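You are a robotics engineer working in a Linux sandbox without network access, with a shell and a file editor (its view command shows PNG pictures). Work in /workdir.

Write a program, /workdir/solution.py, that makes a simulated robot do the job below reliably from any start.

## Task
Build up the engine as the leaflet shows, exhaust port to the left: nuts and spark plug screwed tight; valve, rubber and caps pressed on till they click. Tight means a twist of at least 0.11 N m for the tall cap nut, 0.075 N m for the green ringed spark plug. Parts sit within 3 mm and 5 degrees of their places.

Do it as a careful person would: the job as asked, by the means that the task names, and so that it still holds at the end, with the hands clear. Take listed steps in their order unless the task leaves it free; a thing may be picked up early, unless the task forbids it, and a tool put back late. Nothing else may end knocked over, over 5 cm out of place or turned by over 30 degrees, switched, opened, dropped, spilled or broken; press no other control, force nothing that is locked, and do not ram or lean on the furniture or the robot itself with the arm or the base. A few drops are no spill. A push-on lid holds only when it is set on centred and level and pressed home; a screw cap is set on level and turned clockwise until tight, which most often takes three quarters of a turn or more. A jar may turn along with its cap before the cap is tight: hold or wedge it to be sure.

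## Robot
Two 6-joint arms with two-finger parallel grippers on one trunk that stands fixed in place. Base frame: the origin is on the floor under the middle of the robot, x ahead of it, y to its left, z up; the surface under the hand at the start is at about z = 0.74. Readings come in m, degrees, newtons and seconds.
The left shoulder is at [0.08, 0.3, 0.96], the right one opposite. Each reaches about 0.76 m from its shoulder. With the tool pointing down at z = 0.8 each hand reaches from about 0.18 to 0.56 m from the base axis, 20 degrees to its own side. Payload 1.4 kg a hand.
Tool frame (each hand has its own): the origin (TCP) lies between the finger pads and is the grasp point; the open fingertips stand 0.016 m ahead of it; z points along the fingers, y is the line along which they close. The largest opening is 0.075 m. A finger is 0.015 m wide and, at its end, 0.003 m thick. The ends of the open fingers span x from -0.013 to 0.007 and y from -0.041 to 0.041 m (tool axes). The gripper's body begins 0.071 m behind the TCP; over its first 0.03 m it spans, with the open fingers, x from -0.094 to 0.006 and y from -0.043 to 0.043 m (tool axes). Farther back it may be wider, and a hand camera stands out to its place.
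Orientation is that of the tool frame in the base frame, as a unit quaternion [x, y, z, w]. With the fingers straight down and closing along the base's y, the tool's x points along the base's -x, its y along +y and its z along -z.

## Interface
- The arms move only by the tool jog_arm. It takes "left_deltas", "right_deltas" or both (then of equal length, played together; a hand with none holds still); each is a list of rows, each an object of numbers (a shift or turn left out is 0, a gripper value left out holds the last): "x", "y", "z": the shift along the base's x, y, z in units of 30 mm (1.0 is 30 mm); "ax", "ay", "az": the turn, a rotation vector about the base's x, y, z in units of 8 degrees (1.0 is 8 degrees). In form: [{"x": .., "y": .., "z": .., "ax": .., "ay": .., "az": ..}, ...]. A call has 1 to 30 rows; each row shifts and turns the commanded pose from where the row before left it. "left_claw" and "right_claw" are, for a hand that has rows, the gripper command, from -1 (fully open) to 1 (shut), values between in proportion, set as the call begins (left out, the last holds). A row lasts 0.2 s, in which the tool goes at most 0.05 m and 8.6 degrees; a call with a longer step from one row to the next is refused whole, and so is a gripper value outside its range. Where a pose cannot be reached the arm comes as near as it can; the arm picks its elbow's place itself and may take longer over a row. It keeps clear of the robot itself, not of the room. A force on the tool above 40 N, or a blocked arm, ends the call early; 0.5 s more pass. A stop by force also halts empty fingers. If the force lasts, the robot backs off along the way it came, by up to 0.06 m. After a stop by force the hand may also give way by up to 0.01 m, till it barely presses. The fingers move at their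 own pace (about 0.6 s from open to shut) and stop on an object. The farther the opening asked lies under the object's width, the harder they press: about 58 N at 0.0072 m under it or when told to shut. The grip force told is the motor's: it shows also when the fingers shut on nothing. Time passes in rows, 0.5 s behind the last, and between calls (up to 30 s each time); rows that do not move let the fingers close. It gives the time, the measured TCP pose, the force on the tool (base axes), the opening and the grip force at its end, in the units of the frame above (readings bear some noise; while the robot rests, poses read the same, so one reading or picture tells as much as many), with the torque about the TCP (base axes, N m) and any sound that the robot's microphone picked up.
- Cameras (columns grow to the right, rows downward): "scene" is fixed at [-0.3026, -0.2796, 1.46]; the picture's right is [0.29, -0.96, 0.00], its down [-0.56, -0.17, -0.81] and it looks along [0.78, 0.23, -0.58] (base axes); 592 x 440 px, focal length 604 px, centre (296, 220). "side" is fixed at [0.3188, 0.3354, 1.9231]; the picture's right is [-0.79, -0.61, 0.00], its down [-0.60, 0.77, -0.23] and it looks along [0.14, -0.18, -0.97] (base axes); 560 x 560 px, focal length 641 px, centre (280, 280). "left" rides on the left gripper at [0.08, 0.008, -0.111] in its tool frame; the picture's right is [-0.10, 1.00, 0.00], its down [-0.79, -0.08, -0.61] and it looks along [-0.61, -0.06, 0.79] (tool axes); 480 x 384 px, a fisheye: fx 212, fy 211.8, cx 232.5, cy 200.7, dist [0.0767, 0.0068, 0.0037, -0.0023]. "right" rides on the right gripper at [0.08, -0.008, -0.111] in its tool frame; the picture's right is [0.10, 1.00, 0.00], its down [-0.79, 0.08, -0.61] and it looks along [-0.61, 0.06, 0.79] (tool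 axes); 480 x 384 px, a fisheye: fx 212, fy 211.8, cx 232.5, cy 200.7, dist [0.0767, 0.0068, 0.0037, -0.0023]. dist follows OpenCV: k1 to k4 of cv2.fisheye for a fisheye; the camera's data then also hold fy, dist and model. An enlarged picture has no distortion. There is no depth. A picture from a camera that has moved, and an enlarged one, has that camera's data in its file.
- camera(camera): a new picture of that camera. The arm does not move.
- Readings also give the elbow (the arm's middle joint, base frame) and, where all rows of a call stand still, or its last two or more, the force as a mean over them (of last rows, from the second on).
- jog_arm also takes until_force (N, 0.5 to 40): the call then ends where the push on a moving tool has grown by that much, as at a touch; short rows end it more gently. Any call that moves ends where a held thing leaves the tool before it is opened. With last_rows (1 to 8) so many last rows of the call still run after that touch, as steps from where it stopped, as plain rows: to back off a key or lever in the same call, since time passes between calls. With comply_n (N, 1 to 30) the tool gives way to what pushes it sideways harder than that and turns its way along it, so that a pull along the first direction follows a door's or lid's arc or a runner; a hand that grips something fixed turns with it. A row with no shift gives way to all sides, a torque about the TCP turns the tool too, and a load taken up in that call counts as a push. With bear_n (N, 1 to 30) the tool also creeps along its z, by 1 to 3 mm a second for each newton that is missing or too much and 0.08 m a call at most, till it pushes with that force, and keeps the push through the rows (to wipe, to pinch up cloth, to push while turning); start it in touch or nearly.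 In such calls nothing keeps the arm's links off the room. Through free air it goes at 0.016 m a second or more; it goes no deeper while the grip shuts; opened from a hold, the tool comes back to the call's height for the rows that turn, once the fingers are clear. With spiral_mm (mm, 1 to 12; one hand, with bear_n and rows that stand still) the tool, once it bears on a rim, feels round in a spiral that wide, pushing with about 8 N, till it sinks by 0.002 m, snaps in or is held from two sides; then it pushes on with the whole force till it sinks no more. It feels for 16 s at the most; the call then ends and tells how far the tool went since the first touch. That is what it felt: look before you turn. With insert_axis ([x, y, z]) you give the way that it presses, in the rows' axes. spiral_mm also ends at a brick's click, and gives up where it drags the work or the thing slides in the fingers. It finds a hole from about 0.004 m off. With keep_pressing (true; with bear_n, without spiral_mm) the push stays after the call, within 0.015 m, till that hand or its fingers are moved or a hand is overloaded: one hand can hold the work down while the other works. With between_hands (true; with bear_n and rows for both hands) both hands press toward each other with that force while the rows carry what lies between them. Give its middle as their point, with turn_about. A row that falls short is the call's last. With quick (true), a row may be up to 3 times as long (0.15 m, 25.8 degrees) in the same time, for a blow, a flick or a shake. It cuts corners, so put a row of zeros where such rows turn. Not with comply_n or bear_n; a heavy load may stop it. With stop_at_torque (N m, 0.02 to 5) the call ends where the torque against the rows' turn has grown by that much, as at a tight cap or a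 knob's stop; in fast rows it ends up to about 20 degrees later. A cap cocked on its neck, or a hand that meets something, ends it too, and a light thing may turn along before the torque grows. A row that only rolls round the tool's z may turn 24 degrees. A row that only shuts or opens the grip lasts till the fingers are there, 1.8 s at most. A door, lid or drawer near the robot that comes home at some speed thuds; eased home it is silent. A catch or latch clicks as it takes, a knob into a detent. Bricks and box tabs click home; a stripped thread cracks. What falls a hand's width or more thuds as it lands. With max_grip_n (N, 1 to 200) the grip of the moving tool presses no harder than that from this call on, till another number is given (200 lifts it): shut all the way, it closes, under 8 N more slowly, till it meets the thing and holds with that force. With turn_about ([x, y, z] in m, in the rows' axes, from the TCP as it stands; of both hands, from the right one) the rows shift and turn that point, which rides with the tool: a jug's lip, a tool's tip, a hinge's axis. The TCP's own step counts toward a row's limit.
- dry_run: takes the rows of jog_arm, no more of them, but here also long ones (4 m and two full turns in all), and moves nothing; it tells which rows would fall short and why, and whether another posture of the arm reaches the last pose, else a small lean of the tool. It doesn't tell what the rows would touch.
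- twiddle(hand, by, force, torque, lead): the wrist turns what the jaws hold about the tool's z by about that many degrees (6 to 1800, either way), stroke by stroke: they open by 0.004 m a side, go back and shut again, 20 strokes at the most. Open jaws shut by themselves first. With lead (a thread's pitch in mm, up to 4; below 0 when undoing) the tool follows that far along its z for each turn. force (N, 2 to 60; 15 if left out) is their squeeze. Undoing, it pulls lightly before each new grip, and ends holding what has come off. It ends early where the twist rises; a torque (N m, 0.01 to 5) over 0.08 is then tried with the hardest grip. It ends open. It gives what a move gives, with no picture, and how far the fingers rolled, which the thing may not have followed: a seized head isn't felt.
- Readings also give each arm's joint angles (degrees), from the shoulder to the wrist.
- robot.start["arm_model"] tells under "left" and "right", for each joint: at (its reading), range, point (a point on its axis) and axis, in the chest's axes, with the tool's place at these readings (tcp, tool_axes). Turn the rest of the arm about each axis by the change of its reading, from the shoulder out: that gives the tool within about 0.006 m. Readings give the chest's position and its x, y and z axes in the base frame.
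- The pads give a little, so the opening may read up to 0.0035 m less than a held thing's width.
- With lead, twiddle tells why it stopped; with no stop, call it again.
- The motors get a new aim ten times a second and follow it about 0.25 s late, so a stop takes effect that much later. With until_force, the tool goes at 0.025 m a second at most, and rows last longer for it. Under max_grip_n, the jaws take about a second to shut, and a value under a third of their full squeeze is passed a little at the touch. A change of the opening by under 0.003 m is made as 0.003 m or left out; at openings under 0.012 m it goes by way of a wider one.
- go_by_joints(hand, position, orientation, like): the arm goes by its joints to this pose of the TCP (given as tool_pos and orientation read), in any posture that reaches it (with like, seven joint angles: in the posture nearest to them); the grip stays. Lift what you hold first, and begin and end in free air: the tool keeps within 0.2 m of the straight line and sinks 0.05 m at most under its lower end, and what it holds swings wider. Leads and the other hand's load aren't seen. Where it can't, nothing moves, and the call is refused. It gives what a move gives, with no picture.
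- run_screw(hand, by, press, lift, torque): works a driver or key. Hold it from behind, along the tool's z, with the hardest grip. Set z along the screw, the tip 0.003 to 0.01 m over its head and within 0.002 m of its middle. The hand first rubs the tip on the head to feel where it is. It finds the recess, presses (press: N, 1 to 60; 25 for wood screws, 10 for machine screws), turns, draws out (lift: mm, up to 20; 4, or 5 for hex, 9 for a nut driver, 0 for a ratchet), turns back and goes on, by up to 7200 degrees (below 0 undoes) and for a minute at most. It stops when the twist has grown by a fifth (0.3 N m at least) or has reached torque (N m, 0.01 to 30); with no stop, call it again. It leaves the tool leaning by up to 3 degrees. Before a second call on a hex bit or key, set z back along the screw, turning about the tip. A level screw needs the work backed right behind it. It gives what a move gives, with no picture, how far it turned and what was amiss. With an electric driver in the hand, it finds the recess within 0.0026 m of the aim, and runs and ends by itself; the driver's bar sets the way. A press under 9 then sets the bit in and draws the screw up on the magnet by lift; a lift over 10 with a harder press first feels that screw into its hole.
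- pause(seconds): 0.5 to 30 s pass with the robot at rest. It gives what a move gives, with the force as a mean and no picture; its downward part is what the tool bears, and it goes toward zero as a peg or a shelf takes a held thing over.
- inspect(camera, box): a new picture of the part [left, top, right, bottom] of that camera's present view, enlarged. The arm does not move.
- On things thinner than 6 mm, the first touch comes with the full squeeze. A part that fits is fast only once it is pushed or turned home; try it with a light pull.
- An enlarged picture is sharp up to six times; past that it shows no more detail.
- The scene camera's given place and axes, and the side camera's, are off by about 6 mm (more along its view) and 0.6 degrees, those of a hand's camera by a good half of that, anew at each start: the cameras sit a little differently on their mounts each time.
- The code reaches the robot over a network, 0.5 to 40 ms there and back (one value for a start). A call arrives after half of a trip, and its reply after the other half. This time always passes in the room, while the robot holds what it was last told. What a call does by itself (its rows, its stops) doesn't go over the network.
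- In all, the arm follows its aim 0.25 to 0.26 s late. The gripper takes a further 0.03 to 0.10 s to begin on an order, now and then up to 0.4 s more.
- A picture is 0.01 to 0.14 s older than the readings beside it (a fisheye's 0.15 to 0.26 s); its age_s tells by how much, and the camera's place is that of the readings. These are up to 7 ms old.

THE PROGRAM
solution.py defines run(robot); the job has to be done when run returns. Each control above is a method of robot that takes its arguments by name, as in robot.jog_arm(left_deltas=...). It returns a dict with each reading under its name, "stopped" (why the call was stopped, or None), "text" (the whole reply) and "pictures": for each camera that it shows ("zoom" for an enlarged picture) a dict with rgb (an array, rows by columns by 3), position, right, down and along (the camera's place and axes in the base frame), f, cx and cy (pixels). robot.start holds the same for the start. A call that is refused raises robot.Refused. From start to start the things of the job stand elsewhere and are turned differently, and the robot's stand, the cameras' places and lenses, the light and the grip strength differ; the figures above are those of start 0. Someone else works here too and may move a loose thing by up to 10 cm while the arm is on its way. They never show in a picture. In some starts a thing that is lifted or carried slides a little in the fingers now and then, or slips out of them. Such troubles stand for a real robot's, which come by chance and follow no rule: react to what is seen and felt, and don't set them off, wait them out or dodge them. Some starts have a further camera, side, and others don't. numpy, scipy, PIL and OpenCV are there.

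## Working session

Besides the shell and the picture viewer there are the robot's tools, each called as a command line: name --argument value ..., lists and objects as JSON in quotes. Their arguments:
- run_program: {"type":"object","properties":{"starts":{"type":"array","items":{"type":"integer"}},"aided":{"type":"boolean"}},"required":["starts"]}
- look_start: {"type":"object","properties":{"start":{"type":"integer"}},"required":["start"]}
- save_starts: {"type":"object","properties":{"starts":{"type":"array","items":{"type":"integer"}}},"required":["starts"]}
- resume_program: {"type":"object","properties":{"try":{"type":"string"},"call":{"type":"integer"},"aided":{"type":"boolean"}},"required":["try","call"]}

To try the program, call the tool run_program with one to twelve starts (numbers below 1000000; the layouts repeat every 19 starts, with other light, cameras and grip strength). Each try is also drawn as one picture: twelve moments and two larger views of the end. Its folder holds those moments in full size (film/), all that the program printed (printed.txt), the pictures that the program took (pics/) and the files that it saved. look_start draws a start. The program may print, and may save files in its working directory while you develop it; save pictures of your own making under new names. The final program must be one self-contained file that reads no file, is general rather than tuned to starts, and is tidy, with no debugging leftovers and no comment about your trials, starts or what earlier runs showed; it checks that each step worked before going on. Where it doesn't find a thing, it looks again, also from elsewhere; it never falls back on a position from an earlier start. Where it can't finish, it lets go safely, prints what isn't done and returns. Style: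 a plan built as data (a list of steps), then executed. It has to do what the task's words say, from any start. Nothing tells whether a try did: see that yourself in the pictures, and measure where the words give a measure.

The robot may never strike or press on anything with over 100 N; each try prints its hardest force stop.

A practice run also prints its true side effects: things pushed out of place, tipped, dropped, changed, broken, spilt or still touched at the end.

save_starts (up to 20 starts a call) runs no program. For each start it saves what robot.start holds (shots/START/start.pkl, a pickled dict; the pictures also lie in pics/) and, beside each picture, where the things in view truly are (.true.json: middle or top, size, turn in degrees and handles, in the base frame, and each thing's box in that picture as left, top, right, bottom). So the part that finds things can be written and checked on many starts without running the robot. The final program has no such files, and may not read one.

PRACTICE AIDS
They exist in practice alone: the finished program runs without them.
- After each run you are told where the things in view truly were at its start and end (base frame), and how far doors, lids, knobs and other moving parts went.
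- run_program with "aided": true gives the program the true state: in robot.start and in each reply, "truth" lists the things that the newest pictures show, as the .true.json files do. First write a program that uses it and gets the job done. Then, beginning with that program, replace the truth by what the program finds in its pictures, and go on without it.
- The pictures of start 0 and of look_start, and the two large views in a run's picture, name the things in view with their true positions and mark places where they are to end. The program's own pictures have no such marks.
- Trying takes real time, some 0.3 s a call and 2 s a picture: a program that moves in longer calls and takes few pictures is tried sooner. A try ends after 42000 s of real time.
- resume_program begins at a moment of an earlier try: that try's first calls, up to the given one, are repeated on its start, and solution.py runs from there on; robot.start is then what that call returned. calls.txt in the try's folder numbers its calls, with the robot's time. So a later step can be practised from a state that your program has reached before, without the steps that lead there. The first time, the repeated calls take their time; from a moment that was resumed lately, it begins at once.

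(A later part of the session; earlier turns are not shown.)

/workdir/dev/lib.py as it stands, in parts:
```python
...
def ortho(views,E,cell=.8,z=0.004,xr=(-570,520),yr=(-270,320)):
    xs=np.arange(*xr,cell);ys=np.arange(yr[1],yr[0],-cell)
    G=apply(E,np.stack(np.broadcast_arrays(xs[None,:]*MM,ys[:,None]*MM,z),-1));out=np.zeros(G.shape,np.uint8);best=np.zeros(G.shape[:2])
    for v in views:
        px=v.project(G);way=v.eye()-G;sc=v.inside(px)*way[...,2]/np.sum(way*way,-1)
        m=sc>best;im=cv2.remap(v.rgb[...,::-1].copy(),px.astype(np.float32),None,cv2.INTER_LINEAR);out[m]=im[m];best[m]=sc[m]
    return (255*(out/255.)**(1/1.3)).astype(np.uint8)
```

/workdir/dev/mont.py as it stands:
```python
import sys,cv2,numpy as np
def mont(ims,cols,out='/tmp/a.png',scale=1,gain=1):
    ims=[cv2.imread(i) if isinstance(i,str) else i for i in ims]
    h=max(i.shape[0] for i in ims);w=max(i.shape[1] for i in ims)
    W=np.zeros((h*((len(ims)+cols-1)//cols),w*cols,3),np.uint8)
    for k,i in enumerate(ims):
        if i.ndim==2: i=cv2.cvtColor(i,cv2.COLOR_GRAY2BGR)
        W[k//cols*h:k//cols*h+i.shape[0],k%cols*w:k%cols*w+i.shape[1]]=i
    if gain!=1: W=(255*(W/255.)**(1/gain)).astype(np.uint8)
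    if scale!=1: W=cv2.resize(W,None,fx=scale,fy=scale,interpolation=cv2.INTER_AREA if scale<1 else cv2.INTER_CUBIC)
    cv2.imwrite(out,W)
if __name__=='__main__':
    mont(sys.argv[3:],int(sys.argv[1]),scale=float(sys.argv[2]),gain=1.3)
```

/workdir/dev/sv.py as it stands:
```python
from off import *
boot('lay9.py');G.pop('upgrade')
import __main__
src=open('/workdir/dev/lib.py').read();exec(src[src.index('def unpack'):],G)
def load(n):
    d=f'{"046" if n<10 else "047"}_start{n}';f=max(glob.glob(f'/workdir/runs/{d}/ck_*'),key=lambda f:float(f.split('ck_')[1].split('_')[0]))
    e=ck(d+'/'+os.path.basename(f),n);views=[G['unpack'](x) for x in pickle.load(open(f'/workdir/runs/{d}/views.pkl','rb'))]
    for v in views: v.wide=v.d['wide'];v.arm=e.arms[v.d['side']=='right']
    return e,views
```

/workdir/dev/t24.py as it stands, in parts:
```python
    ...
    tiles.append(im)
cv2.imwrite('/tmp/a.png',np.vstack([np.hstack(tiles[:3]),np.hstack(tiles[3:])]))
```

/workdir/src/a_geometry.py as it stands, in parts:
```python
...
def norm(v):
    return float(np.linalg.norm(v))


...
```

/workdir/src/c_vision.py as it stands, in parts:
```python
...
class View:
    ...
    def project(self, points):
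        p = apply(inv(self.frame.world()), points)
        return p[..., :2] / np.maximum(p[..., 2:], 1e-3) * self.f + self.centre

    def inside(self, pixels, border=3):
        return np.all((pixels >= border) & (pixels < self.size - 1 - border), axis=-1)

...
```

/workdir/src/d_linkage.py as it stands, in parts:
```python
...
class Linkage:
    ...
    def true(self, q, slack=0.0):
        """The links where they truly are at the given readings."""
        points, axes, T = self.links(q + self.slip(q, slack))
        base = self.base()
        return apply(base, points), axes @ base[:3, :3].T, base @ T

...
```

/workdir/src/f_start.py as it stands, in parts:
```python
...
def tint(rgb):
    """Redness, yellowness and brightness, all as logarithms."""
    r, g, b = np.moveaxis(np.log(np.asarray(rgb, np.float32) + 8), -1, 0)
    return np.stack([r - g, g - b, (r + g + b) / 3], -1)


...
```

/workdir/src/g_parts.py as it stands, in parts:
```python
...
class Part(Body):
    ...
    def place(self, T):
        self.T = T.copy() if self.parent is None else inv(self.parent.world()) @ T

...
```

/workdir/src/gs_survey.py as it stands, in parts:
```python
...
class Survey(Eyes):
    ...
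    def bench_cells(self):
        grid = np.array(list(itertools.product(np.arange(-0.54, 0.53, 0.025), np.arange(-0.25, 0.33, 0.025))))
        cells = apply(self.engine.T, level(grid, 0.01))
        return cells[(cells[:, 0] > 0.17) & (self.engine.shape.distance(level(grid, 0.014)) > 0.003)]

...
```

```bash
cd /workdir; cat src/h_skills.py; sed -n 296,320p <(cat src/d_linkage.py src/e_arm.py); cat dev/lay9.py; cat dev/exp19.py; cat dev/exp13_gasket.py
```

```text
# ---------------------------------------------------------------- handling parts

class Hands(Survey):
    """Taking parts up and bringing them to their places."""

    def examine(self, arm, part, slack=0.012, doubt=0.005):
        """Find a resting part again in a close picture. Tells how well it matches there."""
        view, start = arm.picture(part.centre(), part.shape.radius + slack), part.T.copy()
        motions = [about(part.centre(), rot(Z * a * DEG)) for a in (0, -6, 6, -12, 12)]
        match = refind(view, part, self.covers(arm), part.spun(motions), slack, np.array([doubt, doubt, 0.0015]),
                       (1.5 * DEG, 1.5 * DEG, 8 * DEG), np.eye(3))[0]
        trace('examine', part.name, match, gap(start, part.T)[:3] * 1000, gap(start, part.T)[3:] / DEG)
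        show(view, [part], 'examine')
        if match < 0.6:
            part.T = start
        return match

    def examine_load(self, arm):
        """Find how the part sits in the fingers. Tells how well it matches."""
        part, axes = arm.load, arm.hand.T[:3, :3]
        view, start = arm.picture(part.centre(), part.shape.radius + 0.008), part.T.copy()
        tips = apply(arm.hand.T, [0, 0, 0.01])
        motions = [about(tips, rot(axes[:, 1] * a * DEG)) for a in (0, -6, 6, -12, 12)]
        match = refind(view, part, [], part.spun(motions), 0.006, np.array([0.0015, 0.0006, 0.0015]), (2 * DEG, 5 * DEG, 3 * DEG), axes)[0]
        trace('load', part.name, match, gap(start, part.T)[:3] * 1000, gap(start, part.T)[3:] / DEG, 'sd', np.sqrt(np.diag(part.spread))[:3] * 1000)
        show(view, [part], 'load')
        if match < 0.55:
            part.T = start
        return match

    def get_level(self, arm, point):
        """Learn from a wide picture of the big things round a point how high the hand is."""
        view, start = arm.picture(point, 0.16), arm.hand.T.copy()
        bodies = [body for body in self.fixtures if norm(body.centre() - point) < 0.2]
        free = [arm.hand.doubt(0.002, 0.005)] + [body.doubt((0.003, 0.003, 1e-5), (1e-5, 1e-5, 0.02)) for body in bodies]
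        results = fit([(view, body) for body in bodies + [self.engine]], free, self.covers(arm), reach=6 * MM)
        trace('level', np.array(results).T, gap(start, arm.hand.T)[:3] * 1000, gap(start, arm.hand.T)[3:] / DEG)
        show(view, bodies + [self.engine], 'level', self.covers(arm))
        arm.learn()

    def take(self, move, part):
        arm, grasp, opening, start = move.arm, move.grasp, move.opening, part.T
        arm.other.park()
        arm.jaws(opening)
        rise = HOVER * exit_way(part.T @ grasp)
        arm.travel(arm.postures(shifted(part.T @ grasp, rise))[0], rest=3)
        self.get_level(arm, part.centre())
        if self.examine(arm, part, doubt=0.002) < 0.6:
            raise Trouble(f"the {part.name} is not where it was")
        arm.glide(shifted(part.like(start) @ grasp, rise * 0.4), step=0.007, rest=3, free=True)
        self.examine(arm, part, 0.004, 0.001)
        goal = part.like(start) @ grasp
        arm.glide(shifted(goal, rise * 0.03), step=0.005)
        arm.settle(goal)
        arm.jaws(0, part.kind.grip, rows=7)
        trace('grip', arm.opening * 1000, arm.reply[arm.side + '_grasp_force'])
        part.hand_over(arm.hand)
        arm.load = part
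        part.T[1, 3] -= apply(inv(arm.hand.T) @ part.like(start), move.centre)[1]
        arm.glide(shifted(arm.hand.T, rise), step=0.008, rest=3)
        self.examine_load(arm)

    def marks(self):
        return [self.engine, self.tips] + [body for body in self.room.bodies if getattr(body, "fitted", False)]

    def orient(self, arm, point, unsure=None):
        """Learn from a wide picture of the engine where the hand is. Gives the view."""
        view = arm.picture((point + self.place(30, 0, 70)) / 2, 0.11)
        arm.hand.doubt(0.003, 0.01)
        fit([(view, body) for body in self.marks() if body is not unsure], [arm.hand], self.covers(arm), reach=6 * MM)
        arm.learn()
        return view

    def locate(self, arm, part, poses, shift=2 * MM, turn_by=4 * DEG):
        """Find which of these poses, roughly, a part on the engine has. Tells how well it matches."""
        self.orient(arm, part.centre(), part)
        view, results = arm.picture(part.centre(), part.shape.radius + 0.015), []
        for T in poses:
            part.place(T)
            fit([(view, part)], [part.doubt(shift, turn_by)], self.covers(arm), reach=3 * MM)
            results.append((fit([(view, part)], [part], self.covers(arm), MM)[0][0], part.world()))
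        match, T = max(results, key=lambda result: result[0])
        part.place(T)
        trace('locate', part.name, np.array([m for m, _ in results]), gap(poses[0], T) * np.repeat([1000, 1 / DEG], 3))
        show(view, [part], 'locate', self.covers(arm))
        return match

    def watch(self, arm, mouth, path):
        """Bring the other arm's camera to where it sees a mouth from the side. Tells whether it got there."""
        part, point = arm.load, mouth[:3, 3]
        hand = Frame(shifted(mouth, 3 * MM * Z) @ inv(part.T))
        bodies = [Body(body.name, body.shape, body.T, hand) for body in arm.cover()]
        bodies += [body for body in self.room.bodies if body is not part]
        ahead = heading(point - apply(hand.T, arm.mount[:3, 3]))
        held = Body(part.name, part.shape, part.T, hand)

        def want(eyes):
            way = point - eyes
            return 4 * np.cos(np.arctan2(way[:, 1], way[:, 0]) - ahead) ** 2

        def sees(eye):
            points = apply(held.world(), part.shape.outline(apply(inv(held.world()), eye))[0])
            points = points[thinned(len(points), 200)]
            points = points[unhidden(eye, points, [held], held)]
            rim = point + level(polygon(4 * MM, 6), 1.5 * MM)
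            return unhidden(eye, points, bodies).mean() > 0.35 and unhidden(eye, rim, bodies).mean() > 0.8

        return arm.other.face(point, (0.19, 0.3), (10, 42), want, sees, path)

    def line_up(self, arm, point, watched):
        """Find in close pictures how the load stands to the engine. Tells how well the load matches."""
        part, marks, arms = arm.load, self.marks(), [arm, arm.other][:1 + watched]
        start = arm.hand.T.copy(), part.T.copy()
        radius = max(0.04, part.shape.radius + 0.005)
        views = [one.picture((point + part.centre()) / 2, radius) for one in arms]
        free = [arm.hand.doubt(0.0015, 0.005), arm.other.hand.doubt(0.0005, 0.001)]
        free += [part.doubt((0.002, 0.0006, 0.002), (1 * DEG, 3 * DEG, 2 * DEG), arm.hand.T[:3, :3])]
        free += [body.doubt(0.3 * MM, 0.4 * DEG) for body in marks[2:]]
        covers = self.covers(arm) + arm.cover()
        fit([(view, body) for view in views for body in marks], free, covers, reach=3 * MM)
        fit([(view, part) for view in views], [part], covers, reach=3 * MM)
        results = fit([(view, body) for body in [part] + marks for view in views], free, covers, reach=MM)
        trace('line up', np.array(results[:3 * len(views)]).T[0], gap(start[0], arm.hand.T)[:3] * 1000, 'part', gap(start[1], part.T)[:3] * 1000, 'sd', np.sqrt(np.diag(part.spread))[:3] * 1000)
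        for view in views:
            show(view, [part] + marks, 'line up', covers)
        for one in arms:
            one.learn()
        return min(match for match, _ in results[:len(views)])

    def misfit(self, arm, mouth):
        """The load's height over a mouth, the weighted move that would line it up, and the weights."""
        part = arm.load
        way, error = arm.sinking(part.world()[:3, 3]), gap(part.world(), mouth)
        height = -error[2]
        error[:3] -= way * error[2] / way[2]
        trace('off', error[:2] * 1000, 'height', height * 1000, error[3:] / DEG)
        if not 2.5 * MM < height < 8 * MM:
            error[:3] += way * (height - 5 * MM) / -way[2]
        lever = float(np.clip(part.shape.radius, 0.018, 0.04))
        error[3:5] *= max(0, 1 - 0.5 * MM / lever / max(norm(error[3:5]), 1e-9))
        weights = np.diag([1, 1, 1, lever, lever, lever if part.kind.order else 0])
        weights[:3, :3] -= 0.7 * np.outer(way, way)
        return height, error, weights

    def insert(self, arm, mouth, depth, tolerance=0.6 * MM, watched=True):
        """Bring the load over the pose at which it enters its place, and lower it so deep."""
        part = arm.load

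        def tool(height):
            goal = mouth()
            if not part.kind.order:
                goal = pose(goal[:3, 3], swing(part.world()[:3, 2], goal[:3, 2]) @ part.world()[:3, :3])
            return shifted(goal, height * Z) @ inv(part.T)

        watched = watched and self.watch(arm, mouth(), arm.postures(np.array([tool(h) for h in (0.04, 0.0, -0.06)]))[0])
        trace('watched', watched)
        if watched:
            self.orient(arm.other, mouth()[:3, 3])
        for attempt in range(3):
            self.orient(arm, mouth()[:3, 3])
            self.examine_load(arm)
            arm.glide(tool(7.5 * MM), step=0.005, free=True)
            for count in range(12):
                self.line_up(arm, mouth()[:3, 3], watched)
                height, error, weights = self.misfit(arm, mouth())
                if norm(weights @ error) < tolerance * (1 + count / 16):
                    break
                arm.nudge_by(error, part.world()[:3, 3], weights)
            arm.sink(part.world()[:3, 3], height + depth)
            self.line_up(arm, mouth()[:3, 3], watched)
            error = gap(mouth(), part.world())
            trace('lowered', error * np.repeat([1000, 1 / DEG], 3))
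            if error[2] < -depth / 2 and norm(error[:2]) < 2.5 * MM:
                return tool
            arm.glide(tool(12 * MM), step=0.005)
        raise Trouble(f"the {part.name} does not go on")

    def bed(self, arm, seat):
        """Lower the load along its guides to its seat, stirring it where it hangs."""
        part = arm.load
        arm.glide(shifted(seat, -2 * MM * Z) @ inv(part.T), step=0.005)
        for force in (3, 5, 7, 9):
            trace('bed', gap(seat, part.world()) * np.repeat([1000, 1 / DEG], 3))
            if gap(seat, part.world())[2] < 2 * MM:
                break
            arm.shake(part.centre(), 2 * MM, force + part.kind.weight / 2)

    def release(self, arm, margin=3 * MM, rise=HOVER):
        arm.load.hand_over(None)
        arm.load = None
        arm.play([arm.q] * 2)
        arm.jaws(min(arm.opening + 2 * margin + 1.5 * MM, MOST_OPEN), rows=4)
        arm.glide(shifted(arm.hand.T, rise * exit_way(arm.hand.T)), step=0.006)

    def put_down(self, arm, T):
        """Set the load on the bench."""
        part = arm.load
        arm.travel(arm.postures(shifted(T, 0.025 * Z) @ inv(part.T))[0], rest=3)
        self.examine_load(arm)
        arm.glide(shifted(T, 4 * MM * Z) @ inv(part.T), step=0.007, rest=0)
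        arm.glide(shifted(T, -4 * MM * Z) @ inv(part.T), step=0.002)
        trace('put down', gap(T, part.world()) * np.repeat([1000, 1 / DEG], 3))
        self.release(arm, 5 * MM)
        part.T = pose((*part.T[:2, 3], T[2, 3]), T[:3, :3])

    def stroke(self, part, seat, thread):
        """The arm and the hand poses of the longest clockwise stroke that can be made on a seated part."""
        options = []
        for arm, lean in itertools.product(self.arms, range(24, 60, 6)):
            hold = pinch((0, 0, thread.height), Y, 0, 3, [lean])[0][0]
            yaws = heading(seat[:3, 3] - arm.linkage.foot) - np.arange(-120, 121, 5) * DEG
            poses = poses_of(seat[:3, 3], turns(2, yaws)) @ hold
            q, room = arm.linkage.readings(poses)
            room = np.minimum(room, arm.linkage.readings(poses_of(poses[:, :3, 3] + 0.012 * Z, poses[:, :3, :3]))[1])
            room = [r if r > 0 and arm.clearance(one[None], thread.opening, [part]) > MM else -1 for one, r in zip(q, room)]
            for steps in (24, 12):
                windows = np.lib.stride_tricks.sliding_window_view(room, steps + 1).min(1)
                first = int(windows.argmax())
                if windows[first] > 3 * DEG:
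                    cost = 24 / steps + lean / 90 + 2 * math.exp(-windows[first] / (5 * DEG))
                    options.append((cost, arm, poses[first:first + steps + 1]))
        if not options:
            raise Trouble(f"no hand can turn the {part.name}")
        return min(options, key=lambda option: option[0])[1:]

    def gauge(self, arm, part, seat):
        """How high a part on its thread stands over its seat."""
        self.orient(arm, seat[:3, 3], part)
        view, start = arm.picture(part.centre(), part.shape.radius + 0.01), part.world()
        part.place(pose((*seat[:2, 3], start[2, 3]), swing(start[:3, 2], Z) @ start[:3, :3]))
        match = refind(view, part, self.covers(arm), part.spun([np.eye(4)]), 0.005, np.array([0.0005, 0.0005, 0.003]),
                       (2 * DEG, 2 * DEG, 10 * DEG), np.eye(3))[0]
        show(view, [part], 'gauge')
        trace('gauge', match, gap(seat, part.world())[:3] * 1000, angle(part.world()[:3, 2], Z) / DEG)
        if match < 0.55:
            raise Trouble(f"the {part.name} is not on its thread")
        return gap(seat, part.world())[2]

    def screw(self, part, seat, thread):
        """Turn a part that stands on its thread till the fingers slip on it."""
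        arm, poses = self.stroke(part, seat, thread)
        trace('stroke', arm.side, len(poses), angle(poses[0, :3, 2], -Z) / DEG)
        arm.other.park()
        arm.jaws(thread.opening)
        height = gap(seat, part.world())[2]
        rise = (part.shape.high[2] - thread.height * MM + 0.02) * Z
        arm.travel(arm.postures(shifted(poses[0], height * Z + rise))[0], rest=3)

        def path():
            return arm.postures(poses_of(poses[:, :3, 3] + height * Z, poses[:, :3, :3]))[0]

        def turn_once(**claw):
            twists = []
            for piece, options in ((path()[1:-6], claw), (path()[-6:], {})):
                arm.follow(piece, rest=1, push=arm.leaning(-2 * Z, seat[:3, 3]), **options)
                twists.append(arm.reply[arm.side + "_ft_torque"][2])
            arm.follow(path()[-2::-2], wait=4, **arm.claw(thread.opening))
            return np.array(twists)

        height = self.gauge(arm, part, seat)
        arm.glide(shifted(poses[0], height * Z), step=0.006)
        idle, slips = turn_once(), 0
        for count in range(1, 30 * 24 // len(poses) * 2):
            twist = np.max(turn_once(wait=7, **arm.claw(0, thread.grip)) - idle)
            trace('twist', twist, idle)
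            slips = slips + 1 if twist > thread.twist else 0
            if slips == 2 or count % 4 == 0:
                height = self.gauge(arm, part, seat)
            if slips == 2:
                break
        arm.glide(shifted(arm.hand.T, rise), step=0.008)
        return slips == 2 and height < 1.5 * MM
        if self.load is None:
            return self.droop
        points, axes, T = self.linkage.links(q)
        centre = (T @ np.r_[apply(self.load.T, self.load.shape.middle), 1])[..., None, :3]
        return self.droop + self.load.kind.weight * np.cross(axes, centre - points)[..., 2] / STIFFNESS

    # ---- keeping clear

    def limb_balls(self, q):
        points, axes, _ = self.linkage.true(q)
        back = unit(points[..., 2, :] - points[..., 3, :])
        knee = points[..., 2, :] + 0.055 * np.cross(axes[..., 2, :], back)
        spans = [(points[..., 1, :], points[..., 2, :], 5, 0.05), (knee, points[..., 3, :], 6, 0.045),
                 (points[..., 4, :], points[..., 4, :] - 0.06 * axes[..., 4, :], 3, 0.04)]
        return np.stack([np.concatenate([a + (b - a) * share, np.full(a.shape[:-1] + (1,), radius)], -1)
                         for a, b, count, radius in spans for share in np.linspace(0, 1, count)], -2)

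    def outline(self, q):
        """A few coarse balls for the whole arm."""
        hand = np.array([(-0.04, 0, -0.15, 0.04), (-0.07, 0, -0.07, 0.06), (-0.02, 0, -0.07, 0.06),
                         (-0.01, 0, -0.015, 0.045), (0.04, 0, -0.122, 0.025), (0.088, 0, -0.122, 0.025)])
        if self.load is not None:
            hand = np.vstack([hand, np.r_[apply(self.load.T, self.load.shape.middle), self.load.shape.radius]])
        return np.concatenate([self.limb_balls(q), carried(self.linkage.true(q)[2], hand)], -2)

def setup9(e):
    E=e.engine.T;yaw=heading(E[:3,0])
    def up(x,y,a=0,z=0): return pose(e.place(x,y,z),rot(Z*a*DEG))
    def lie(x,y,z,h,roll=0,tilt=90): return pose(e.place(x,y,z),rot(Z*h*DEG)@rot(Y*tilt*DEG)@rot(Z*roll*DEG))
    board=Body('board',board_shape(),up(8.5,-154.8,yaw/DEG));rack=Body('rack',rack_shape(),up(-273.9,-154.3,yaw/DEG-15.5))
    fixed=[board,rack,Body('block',block_shape(),up(331.2,8.9,yaw/DEG)),Body('leaflet',leaflet_shape(),up(-181.5,220.4,yaw/DEG-4.2))]
    P=dict(oil=Part(OIL_CAP,up(221.4,-80.4)),rubber=Part(RUBBER,up(329.7,-136.9)),valve=Part(VALVE,up(164.9,181.4,66.6)),
      plug=Part(PLUG,lie(130.6,110.2,10.6,-115,30)),cap=Part(PLUG_CAP,lie(216.2,-1.1,10.6,-133)),n0=Part(NUT,lie(197.3,-195.3,6.7,99,30)),
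      n1=Part(NUT,board.T@pose((.025,.015,.008))),d0=Part(DOWEL,up(280.4,-82)),d1=Part(DOWEL,up(-145,175)),
      green=Part(BASE_GASKET,up(-215.2,-170.6,-105,14)),copper=Part(HEAD_GASKET,up(-330.6,-138.9,-105,14)),barrel=Part(BARREL,up(-202.9,20.2,92.3)),
      head=Part(HEAD,pose((.511,.3,TABLE),rot(Z*-16*DEG))),n2=Part(NUT,lie(14,-99,6.7,0,30)),n3=Part(NUT,lie(-33,-109,18,0,30,115)))
    for k,(x,y) in enumerate(WASHER_RIBS): P[f'w{k}']=Part(WASHER,board.T@pose((x*MM,y*MM,.015)))
    e.__class__=Hands;e.tips=Body('tips',stud_tips_shape(),np.eye(4),e.engine)
    for a in e.arms: a.linkage.__dict__.update({k:v for k,v in Linkage(pickle.load(open('/workdir/shots/9/start.pkl','rb')),a.side).__dict__.items() if k in('signs','zeros')})
    e.room.bodies=[e.engine]+fixed+list(P.values());e.P=P;e.fixtures=fixed
def plan(e,part,T,sides=(0,1),rise=.035,extra=None,skip=()):
    t0=time.process_time();arms=[e.arms[k] for k in sides]
    moves,c=plan_moves(arms,part,[Station(arm,part,T,rise,False,extra,skip) for arm in arms])
    print('plan',part.name,'cost %.2f'%c,'cpu %.1f'%(time.process_time()-t0),[(m.arm.side,'lean %.0f'%(angle(m.grasp[:3,2],-Z)/DEG*np.sign(-m.grasp[2,0])),round(m.opening*1000),apply(inv(e.engine.T),m.goal[:3,3]).round(2).tolist(),round(m.goal[2,2],1).item()) for m in moves])
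    return moves
def said(r): return ' / '.join(l for l in r['text'].split('\n') if not l.startswith(('left','right','chest')))+f" stopped={r['stopped']}"

def bring(e,part,seat,mouth,low,sides=(0,1),extra=None,src=None,parent=None):
    """seat: pose in parent (mm height of mouth and of the lowest held pose above the seat)"""
    parent=parent or e.engine
    while True:
        look(e,part)
        m=plan(e,part,shifted(parent.world()@seat,low*MM*Z),sides,rise=(mouth-low)*MM+.02,extra=extra)[0];arm=m.arm
        e.take(m,part)
        if m.final: break
        e.put_down(arm,m.goal);e.examine(arm,part)
    S=inv(parent.world())@shifted(m.goal,-low*MM*Z);at_=lambda h:shifted(parent.world()@S,h*MM*Z)
    arm.travel(arm.postures(at_(mouth+(45 if part.kind.weight else 22))@inv(part.T))[0],rest=3)
    e.S=S
    return arm,at_
def seated(e,part,T):
    part.parent=e.engine;part.T=inv(e.engine.T)@T;part.fitted=True
def F(arm): return np.array(arm.reply[arm.side+'_ft_force'])
def ipose(x,y,z,a=0): return pose(np.array([x,y,z])*MM,rot(Z*a*DEG))
def steep(P): return 2*(1+P[...,2,2])
def G6(a,b): return gap(a,b)*np.repeat([1000,1/DEG],3)
def press(e,arm,at_,forces=(5,10,15,20,25,30,35)):
    part=arm.load;pt=part.world()[:3,3]
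    for f in forces:
        lead=arm.leaning(-Z*f,pt);arm.play([arm.q+lead]*3)
        print(f,'pos',G6(at_(0),part.world()),F(arm),said(arm.reply))
        if 'heard' in arm.reply['text']: break
    arm.play([arm.q+lead/2,arm.q,arm.q]);arm.play([arm.q]*2)
def finish(e,arm,at_,label,**k):
    part=arm.load;e.release(arm,**k);part.T=at_(0);e.examine(arm,part);print('END',G6(at_(0),part.world()));seated(e,part,at_(0));checkpoint(e,label)

def upgrade(e):
    e.room.trunk.shape=trunk_shape();e.fixtures=[b for b in e.room.bodies if b.name in("board","rack","block")]
    for a in e.arms:
        if not hasattr(a,'droop'): a.droop,a.drag,a.lessons=np.radians([0,-.3,0,0,0,0]),np.zeros(6),np.zeros(6)
        if not hasattr(a,'command'): a.command=a.aim
        if not hasattr(a,'slack'): a.slack=np.zeros(6);a.boost=np.full(6,1.1)
    for b in e.room.bodies:
        if hasattr(b,'kind'): b.shape=b.kind.shape

def look(e,part):
    c=part.centre();arm=min(e.arms,key=lambda a:norm(a.linkage.foot-c));arm.other.park()
    cov=[b for b in e.room.bodies if b is not part]
    if not arm.face(c,(.2,.32),(50,90),sees=lambda eye:unhidden(eye,c[None],cov)[0]): print('no look');return
    if e.examine(arm,part,.02)<.6: raise Trouble('gone')
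def script(robot,e):
    P=e.P;QUIET.update(['step','settle','line up'])
    part=P['n1'];seated(e,part,part.world())
    try: bring(e,P['plug'],ipose(0,0,159),12,3)
    except Trouble as t: print(t)
    e.arms[1].glide(shifted(e.arms[1].hand.T,.05*Z))
    p=P['plug'];p.T=shifted(about(p.centre(),rot(Z*25*DEG))@p.T,[.017,.089,0])
    part=P['plug'];arm,at_=bring(e,part,ipose(0,0,159),12,3)
    checkpoint(e,'plug held')
    tool=e.insert(arm,lambda:at_(12),5*MM,.8*MM)
    arm.sink(part.world()[:3,3],4*MM);e.line_up(arm,at_(0)[:3,3],False);print('sunk',G6(at_(0),part.world()),F(arm))
    checkpoint(e,'plug in')
    e.release(arm,margin=4*MM,rise=.04)
    print(e.screw(part,at_(0),PLUG_THREAD));seated(e,part,part.world())
    checkpoint(e,'plug tight')
def hang(e,at_):
    out=[at_(0),at_(11)]
    for s in (1,-1): out.append(about(at_(5.5)[:3,3],rot(e.engine.T[:3,:3]@unit(np.array([1.,-1,0]))*s*7.6*DEG))@at_(5.5))
    return out
def script(robot,e):
    P=e.P;QUIET.update(['step','settle','line up','load'])
    part=P['green'];at_=lambda h:shifted(e.engine.T@e.S,h*MM*Z);arm=e.arms[1]
    for k in range(5):
        e.locate(arm,part,hang(e,at_))
        T=inv(e.engine.T)@part.world();back=inv(e.S)
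        holes=[apply(T,apply(back,np.array([x,y,93.5])*MM))*1000-[x,y,93.5] for x,y in STUDS[:2]];print('holes',*holes)
        j=int(np.argmax([h[2] for h in holes]))
        if holes[j][2]<2: break
        top=e.place(*(holes[j]*[0,0,1]+[*STUDS[j],93.5]))
        poses=[]
        for yaw,lean in itertools.product(range(0,360,15),range(12,54,6)):
            R=stance(yaw*DEG,lean*DEG);poses.append(pose(top+MM*Z-R@np.array([FINGER_EDGE,0,16])*MM,R))
        poses=np.array(poses);cost=steep(poses)+2*(poses[:,:3,1]@unit((top-e.place(0,0,93))*[1,1,0]))**2
        arm,T=best_touch(e.arms,poses,cost,.016,[part],.09);print(arm.side,angle(T[:3,2],-Z)/DEG,heading(T[:3,1])/DEG)
        arm.other.park();arm.jaws(.016)
        if k==0 or norm(arm.hand.T[:3,3]-T[:3,3])>.06: arm.travel(arm.postures(shifted(T,.09*Z))[0])
        arm.glide(shifted(T,.012*Z));e.orient(arm,top,part);arm.settle(shifted(T,.004*Z));arm.sink(top,6*MM)
        print('touch',G6(T,arm.hand.T))
        by=-e.engine.T[:3,:3]@(holes[j]*[1,1,0]);by=unit(by)*(norm(by)+1)*MM
        H=arm.hand.T;path=arm.postures(np.array([shifted(H,by*s) for s in np.linspace(.2,1,5)]))[0]
        arm.follow(path,push=arm.leaning(-Z*1.5,top));print('dragged',by*1000,G6(H,arm.hand.T),said(arm.reply))
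        arm.play([arm.q]);arm.glide(shifted(arm.hand.T,.04*Z),rest=3)
    arm.glide(shifted(arm.hand.T,.06*Z))
    seated(e,part,at_(0));checkpoint(e,'green')
    part=P['barrel'];arm,at_=bring(e,part,ipose(0,0,83.5),STUD_TOP-83.5-10,0)
    H=arm.hand.T
    for dz in (.03,0,.03,0):
        path=arm.postures(np.array([blend(arm.hand.T,shifted(H,dz*Z),s) for s in np.linspace(.2,1,5)]))[0];arm.follow(path,rest=3)
        print('lag',(arm.q-path[-1])/DEG,'burden',arm.burden(arm.q)/DEG)
    checkpoint(e,'barrel held')
```

```bash
cd /workdir/dev; cat sv.py | tail -3; grep -n "def ortho" -A14 *.py | head -30; sed -n '/def unpack/,$p' lib.py; python3 -c "
import json,glob
d=json.load(open('/workdir/shots/3/pics/000_side.true.json')) if glob.glob('/workdir/shots/3/pics/000_side.true.json') else None
print(str(d)[:1500])"; ls /workdir/shots/3/pics /workdir/runs/046_start3; cat /workdir/runs/046_start3/log.txt | tail -5
```

```text
    e=ck(d+'/'+os.path.basename(f),n);views=[G['unpack'](x) for x in pickle.load(open(f'/workdir/runs/{d}/views.pkl','rb'))]
    for v in views: v.wide=v.d['wide'];v.arm=e.arms[v.d['side']=='right']
    return e,views
lib.py:70:def ortho(views,E,cell=.8,z=0.004,xr=(-570,520),yr=(-270,320)):
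lib.py-71-    xs=np.arange(*xr,cell);ys=np.arange(yr[1],yr[0],-cell)
lib.py-72-    G=apply(E,np.stack(np.broadcast_arrays(xs[None,:]*MM,ys[:,None]*MM,z),-1));out=np.zeros(G.shape,np.uint8);best=np.zeros(G.shape[:2])
lib.py-73-    for v in views:
lib.py-74-        px=v.project(G);way=v.eye()-G;sc=v.inside(px)*way[...,2]/np.sum(way*way,-1)
lib.py-75-        m=sc>best;im=cv2.remap(v.rgb[...,::-1].copy(),px.astype(np.float32),None,cv2.INTER_LINEAR);out[m]=im[m];best[m]=sc[m]
lib.py-76-    return (255*(out/255.)**(1/1.3)).astype(np.uint8)
def unpack(d):
    hand=Frame(d['hand']);v=View(dict(rgb=cv2.imdecode(d['rgb'],1),f=d['f'],cx=d['cx'],cy=d['cy']),Frame(d['mount'],hand));v.d=d
    def cov(h,op): return [Body("finger", shape, pose((0, side * op / 2, 0)), h, 1.2 * MM) for side, shape in FINGERS.items()]+[Body("palm", PALM, np.eye(4), h, 3 * MM)]
    v.covers=cov(hand,d['opening']);v.others=cov(Frame(d['ohand']),d['oopening']);return v
def ortho(views,E,cell=.8,z=0.004,xr=(-570,520),yr=(-270,320)):
    xs=np.arange(*xr,cell);ys=np.arange(yr[1],yr[0],-cell)
    G=apply(E,np.stack(np.broadcast_arrays(xs[None,:]*MM,ys[:,None]*MM,z),-1));out=np.zeros(G.shape,np.uint8);best=np.zeros(G.shape[:2])
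    for v in views:
        px=v.project(G);way=v.eye()-G;sc=v.inside(px)*way[...,2]/np.sum(way*way,-1)
        m=sc>best;im=cv2.remap(v.rgb[...,::-1].copy(),px.astype(np.float32),None,cv2.INTER_LINEAR);out[m]=im[m];best[m]=sc[m]
    return (255*(out/255.)**(1/1.3)).astype(np.uint8)
{'time_s': 0.0, 'things': [{'name': 'base gasket', 'centre': [0.545, 0.183, 0.755], 'size': [0.086, 0.086, 0.002], 'yaw': -135.0, 'tilt': 0, 'foot_top_z': [0.754, 0.755], 'box': [214, 284, 259, 327]}, {'name': 'copper head gasket', 'centre': [0.629, 0.268, 0.755], 'size': [0.08, 0.08, 0.002], 'yaw': -135.0, 'tilt': 0, 'foot_top_z': [0.754, 0.755], 'box': [153, 287, 195, 327]}, {'name': 'finned barrel', 'centre': [0.611, 0.067, 0.777], 'size': [0.115, 0.094, 0.074], 'yaw': 57.0, 'tilt': 0, 'foot_top_z': [0.74, 0.814], 'box': [220, 208, 284, 271]}, {'name': 'cylinder head', 'centre': [0.796, 0.238, 0.756], 'size': [0.094, 0.094, 0.032], 'yaw': 16.0, 'tilt': 0, 'foot_top_z': [0.74, 0.772], 'box': [97, 216, 159, 273]}, {'name': 'hollow dowel', 'centre': [0.53, 0.286, 0.748], 'size': [0.01, 0.01, 0.016], 'yaw': -59.0, 'tilt': 0, 'foot_top_z': [0.74, 0.756]}, {'name': 'hollow dowel', 'centre': [0.425, -0.334, 0.748], 'size': [0.01, 0.01, 0.016], 'yaw': -166.0, 'tilt': 0, 'foot_top_z': [0.74, 0.756]}, {'name': 'thick washer', 'centre': [0.412, 0.118, 0.756], 'size': [0.016, 0.016, 0.002], 'yaw': -135.0, 'tilt': 0, 'foot_top_z': [0.755, 0.757], 'box': [306, 324, 314, 332]}, {'name': 'thick washer', 'centre': [0.377, 0.083, 0.756], 'size': [0.016, 0.016, 0.002], 'yaw': -135.0, 'tilt': 0, 'foot_top_z': [0.755, 0.757], 'box': [332, 323, 340, 332]}, {'name': 'thick washer', 'centre': [0.342, 0.047, 0.756], 'size': [0.016, 0.016, 0.002], 'yaw': -135.0, 'tilt': 0, 'foot_top_z': [0.755, 0.7
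/workdir/runs/046_start3:
calls.txt
ck_48.2_44.pkl
ck_83.5_94.pkl
film
film.png
log.txt
moves.pkl
pics
printed.txt
replies.txt
solution.py
views.pkl

/workdir/shots/3/pics:
000_left.json
000_left.png
000_left.true.json
000_right.json
000_right.png
000_right.true.json
000_scene.json
000_scene.png
000_scene.true.json
000_side.json
000_side.png
000_side.true.json
bearings 48.2 14 3.323317668
CK call 44 t 48 cpu 3 bearings
stops 6 views 38
CK call 94 t 84 cpu 5 scanned
```

```bash
cd /workdir/dev; cat > t25.py <<'E'
from sv import *
import sys
ims=[]
for n in map(int,sys.argv[1:]):
    e,V=load(n);im=ortho([v for v in V if not v.wide],e.engine.T,cell=1.1);cv2.putText(im,str(n),(5,20),0,.7,(0,255,255),2);ims.append(im)
while len(ims)%2: ims.append(0*ims[0])
cv2.imwrite('/tmp/a.png',np.vstack([np.hstack(ims[k:k+2]) for k in range(0,len(ims),2)]))
E
time python3 t25.py 0 1 2 4 11 13; python3 - <<'E'
import json,glob,collections
for n in range(19):
    seen={}
    for k in (n,n+19):
      for f in glob.glob(f'/workdir/shots/{k}/pics/*.true.json'):
        for t in json.load(open(f))['things']: seen[(t['name'],tuple(round(x,2) for x in t['centre']))]=t
    print(n,dict(collections.Counter(k[0][-9:] for k in seen)))
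E
```

```text
0 {'se gasket': 1, 'ad gasket': 1, 'ed barrel': 1, 'nder head': 1, 'low dowel': 2, 'ck washer': 4, 'l cap nut': 4, 'park plug': 1, 'plug cap': 1}
1 {'se gasket': 1, 'ad gasket': 1, 'ed barrel': 1, 'nder head': 1, 'low dowel': 2, 'ck washer': 4, 'l cap nut': 4, 'park plug': 1, 'plug cap': 1}
2 {'se gasket': 1, 'ad gasket': 1, 'ed barrel': 1, 'nder head': 1, 'low dowel': 2, 'ck washer': 4, 'l cap nut': 4, 'park plug': 1, 'plug cap': 1}
3 {'se gasket': 1, 'ad gasket': 1, 'ed barrel': 1, 'nder head': 1, 'low dowel': 2, 'ck washer': 4, 'l cap nut': 4, 'park plug': 1, 'plug cap': 1}
4 {'se gasket': 1, 'ad gasket': 1, 'ed barrel': 1, 'nder head': 1, 'low dowel': 2, 'ck washer': 4, 'l cap nut': 4, 'park plug': 1, 'plug cap': 1}
5 {'se gasket': 1, 'ad gasket': 1, 'ed barrel': 1, 'nder head': 1, 'low dowel': 2, 'ck washer': 4, 'l cap nut': 4, 'park plug': 1, 'plug cap': 1}
6 {'se gasket': 1, 'ad gasket': 1, 'ed barrel': 1, 'nder head': 1, 'ck washer': 4, 'l cap nut': 4, 'park plug': 1, 'plug cap': 1, 'eed valve': 1, 'et rubber': 1, 'low dowel': 1}
7 {'se gasket': 1, 'ad gasket': 1, 'ed barrel': 1, 'nder head': 1, 'low dowel': 2, 'ck washer': 4, 'l cap nut': 4, 'park plug': 1, 'plug cap': 1}
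8 {'se gasket': 1, 'ad gasket': 1, 'ed barrel': 1, 'nder head': 1, 'low dowel': 2, 'ck washer': 4, 'l cap nut': 4, 'park plug': 1, 'plug cap': 1}
9 {'se gasket': 1, 'ad gasket': 1, 'ed barrel': 1, 'nder head': 1, 'low dowel': 2, 'ck washer': 4, 'l cap nut': 4, 'park plug': 1, 'plug cap': 1}
10 {'se gasket': 1, 'ad gasket': 1, 'ed barrel': 1, 'nder head': 1, 'low dowel': 2, 'ck washer': 4, 'l cap nut': 4, 'park plug': 1, 'plug cap': 1}
11 {'se gasket': 1, 'ad gasket': 1, 'ed barrel': 1, 'nder head': 1, 'low dowel': 2, 'ck washer': 4, 'l cap nut': 4, 'park plug': 1, 'plug cap': 1}
12 {'se gasket': 1, 'ad gasket': 1, 'ed barrel': 1, 'nder head': 1, 'low dowel': 2, 'ck washer': 4, 'l cap nut': 4, 'park plug': 1, 'plug cap': 1}
13 {'se gasket': 1, 'ad gasket': 1, 'ed barrel': 1, 'nder head': 1, 'low dowel': 2, 'ck washer': 4, 'l cap nut': 4, 'park plug': 1, 'plug cap': 1}
14 {'se gasket': 1, 'ad gasket': 1, 'ed barrel': 1, 'nder head': 1, 'low dowel': 2, 'ck washer': 4, 'l cap nut': 4, 'park plug': 1, 'plug cap': 1}
15 {'se gasket': 1, 'ad gasket': 1, 'ed barrel': 1, 'nder head': 1, 'low dowel': 2, 'ck washer': 4, 'l cap nut': 4, 'park plug': 1, 'plug cap': 1}
16 {'se gasket': 1, 'ad gasket': 1, 'ed barrel': 1, 'nder head': 1, 'low dowel': 2, 'ck washer': 4, 'l cap nut': 4, 'park plug': 1, 'plug cap': 1}
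17 {'se gasket': 1, 'ad gasket': 1, 'ed barrel': 1, 'nder head': 1, 'low dowel': 2, 'ck washer': 4, 'l cap nut': 4, 'park plug': 1, 'plug cap': 1}
18 {'se gasket': 1, 'ad gasket': 1, 'ed barrel': 1, 'nder head': 1, 'low dowel': 2, 'ck washer': 4, 'l cap nut': 4, 'park plug': 1, 'plug cap': 1, 'eed valve': 1}
real	0m11.737s
user	0m11.116s
sys	0m0.324s
```

View /tmp/a.png

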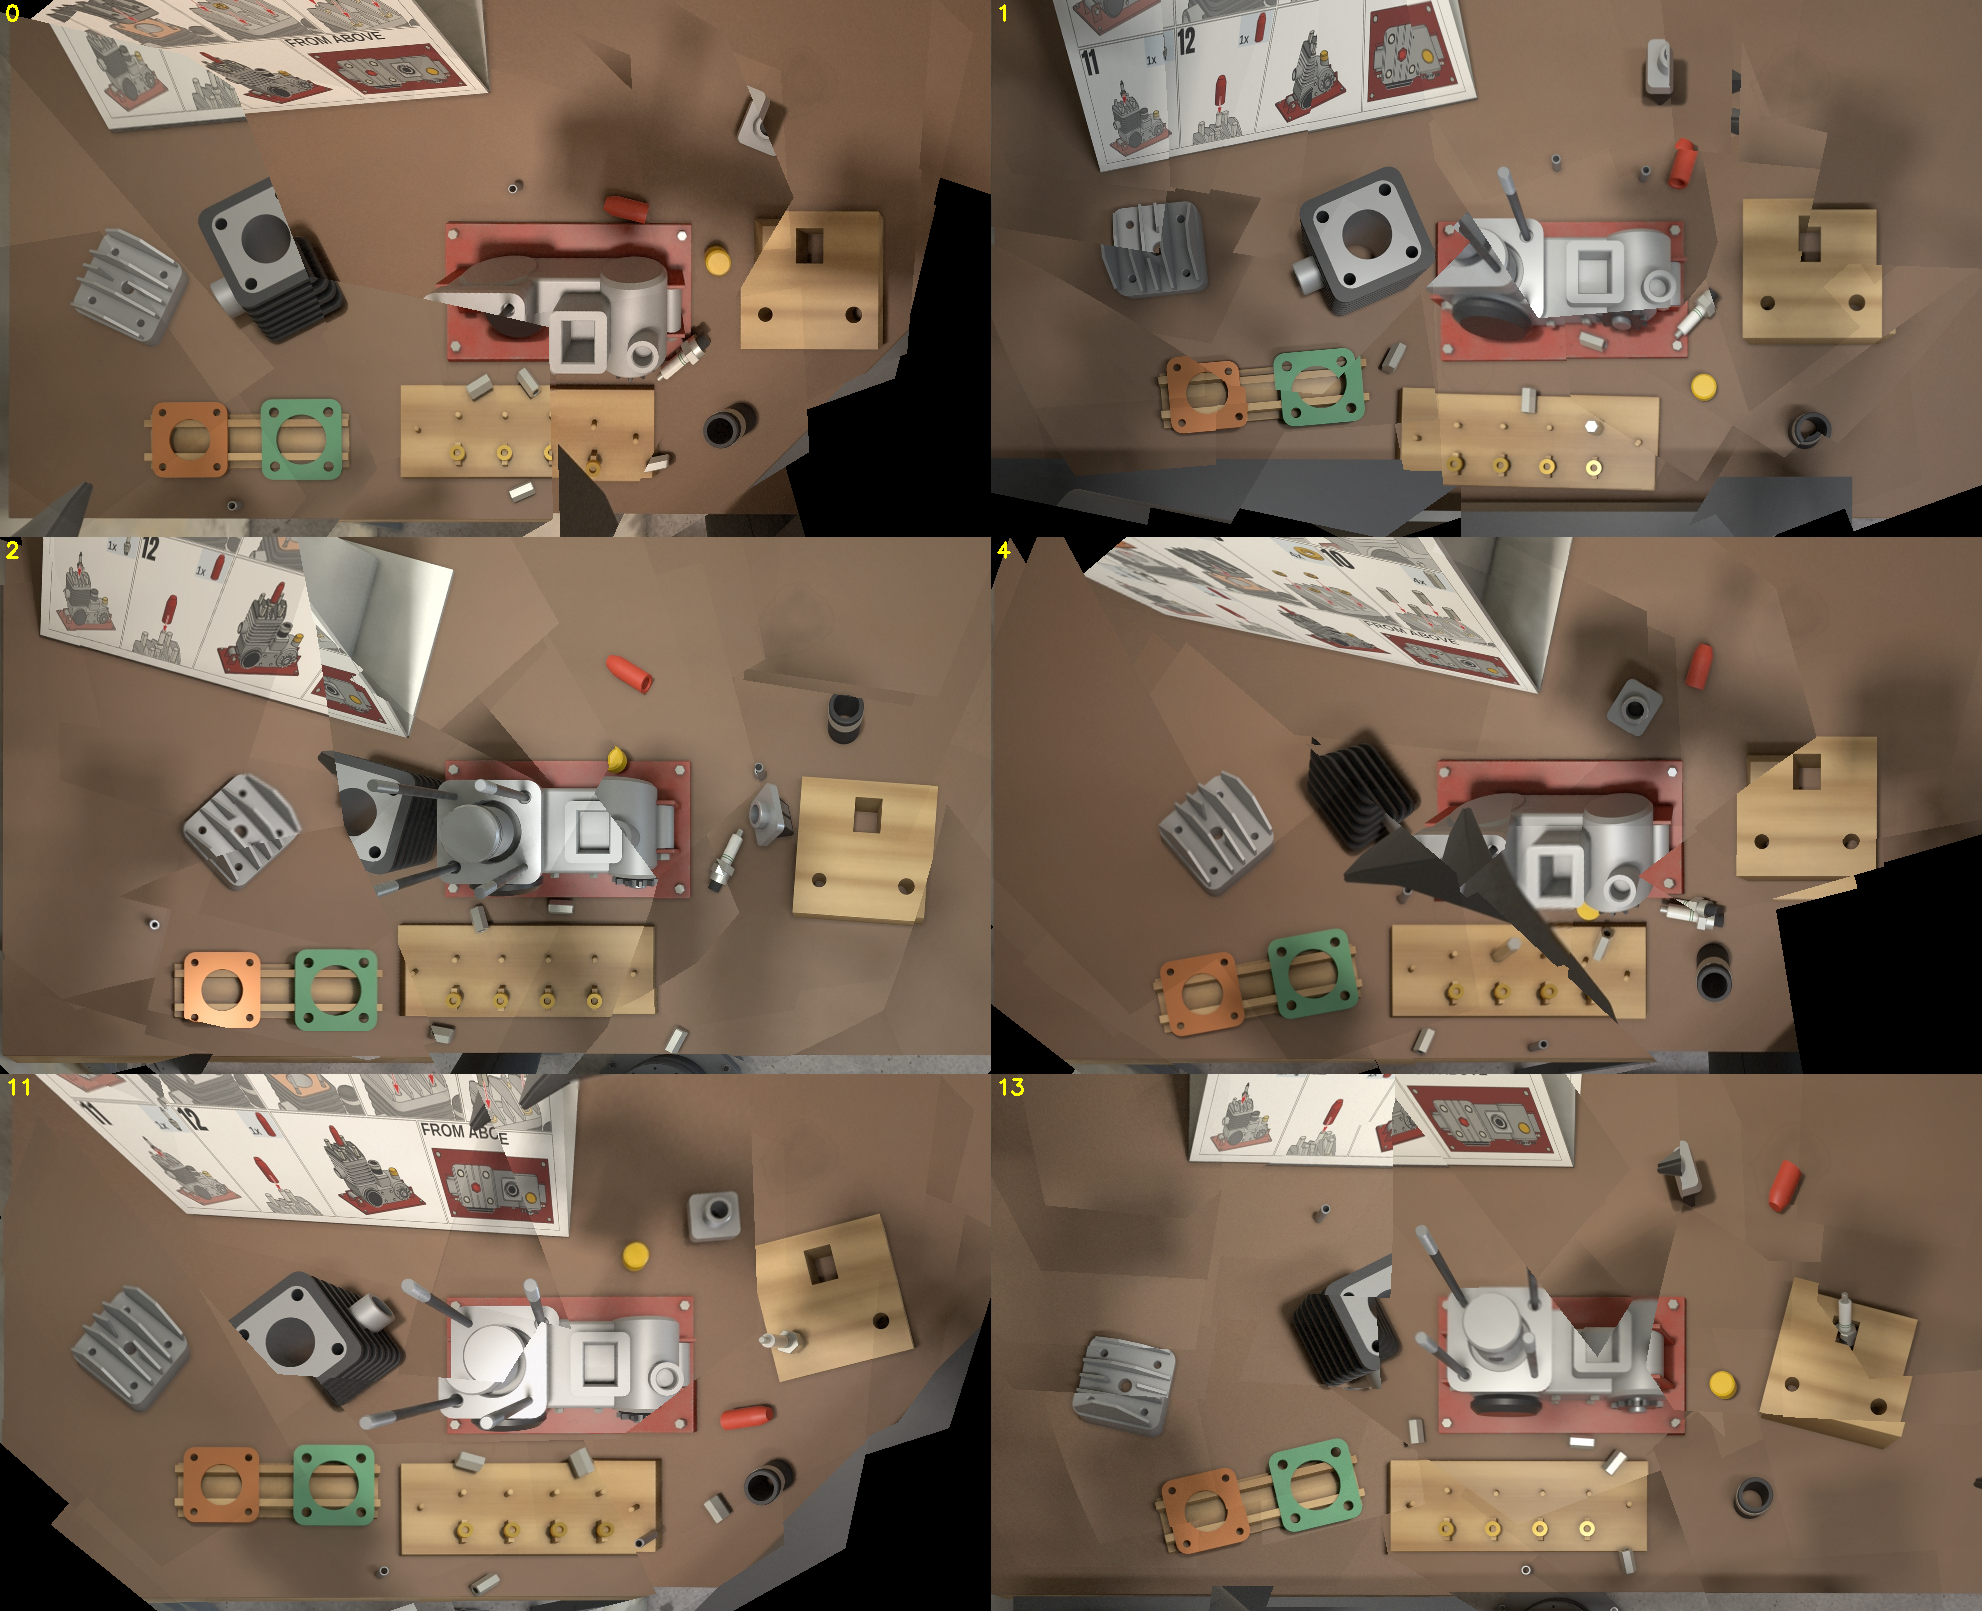

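```bash
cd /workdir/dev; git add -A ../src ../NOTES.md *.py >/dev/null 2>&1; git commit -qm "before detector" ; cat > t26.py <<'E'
from sv import *
import sys
HUES = {"table": (0, 0), "grey": (-0.2, -0.15), "wood": (0.03, 0.21), "yellow": (0.03, 0.55), "copper": (0.29, 0.33), "green": (-0.6, 0.1), "red": (0.35,-0.08), "scarlet": (0.85, 0.1)}
COL=np.array([(0,0,0),(255,255,255),(60,110,140),(0,255,255),(0,128,255),(0,255,0),(60,60,140),(0,0,255)],np.float32)
ims=[]
for n in map(int,sys.argv[1:]):
    e,V=load(n);cells=e.bench_cells();ref={}
    for side in ('left','right'):
        s=[]
        for v in V:
            if v.wide and v.arm.side==side:
                px=v.project(cells);px=px[v.inside(px)].round().astype(int);s.append(tint(v.soft[px[:,1],px[:,0]]))
        ref[side]=np.median(np.vstack(s),0)
    b=e.place(20,-130,0)
    sel=sorted([v for v in V if not v.wide],key=lambda v:norm(v.project(b)-240))[:2]+sorted([v for v in V if not v.wide],key=lambda v:norm(v.project(e.place(200,0,0))-240))[:1]
    row=[]
    for v in sel:
        t=tint(v.soft)[...,:2]-ref[v.arm.side][:2];d=((t[:,:,None]-np.array(list(HUES.values())))**2).sum(-1);p=np.exp(-(d-d.min(-1,keepdims=True))/(2*.08**2));p/=p.sum(-1,keepdims=True)
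        row+=[cv2.resize(x,(330,330),interpolation=cv2.INTER_AREA) for x in (v.rgb[...,::-1],(p@COL).astype(np.uint8))]
    ims.append(np.hstack(row))
cv2.imwrite('/tmp/a.png',np.vstack(ims))
E
time python3 t26.py 0 1 4 13
```

```text
bash: git: command not found

real	0m2.715s
user	0m2.256s
sys	0m0.286s
```

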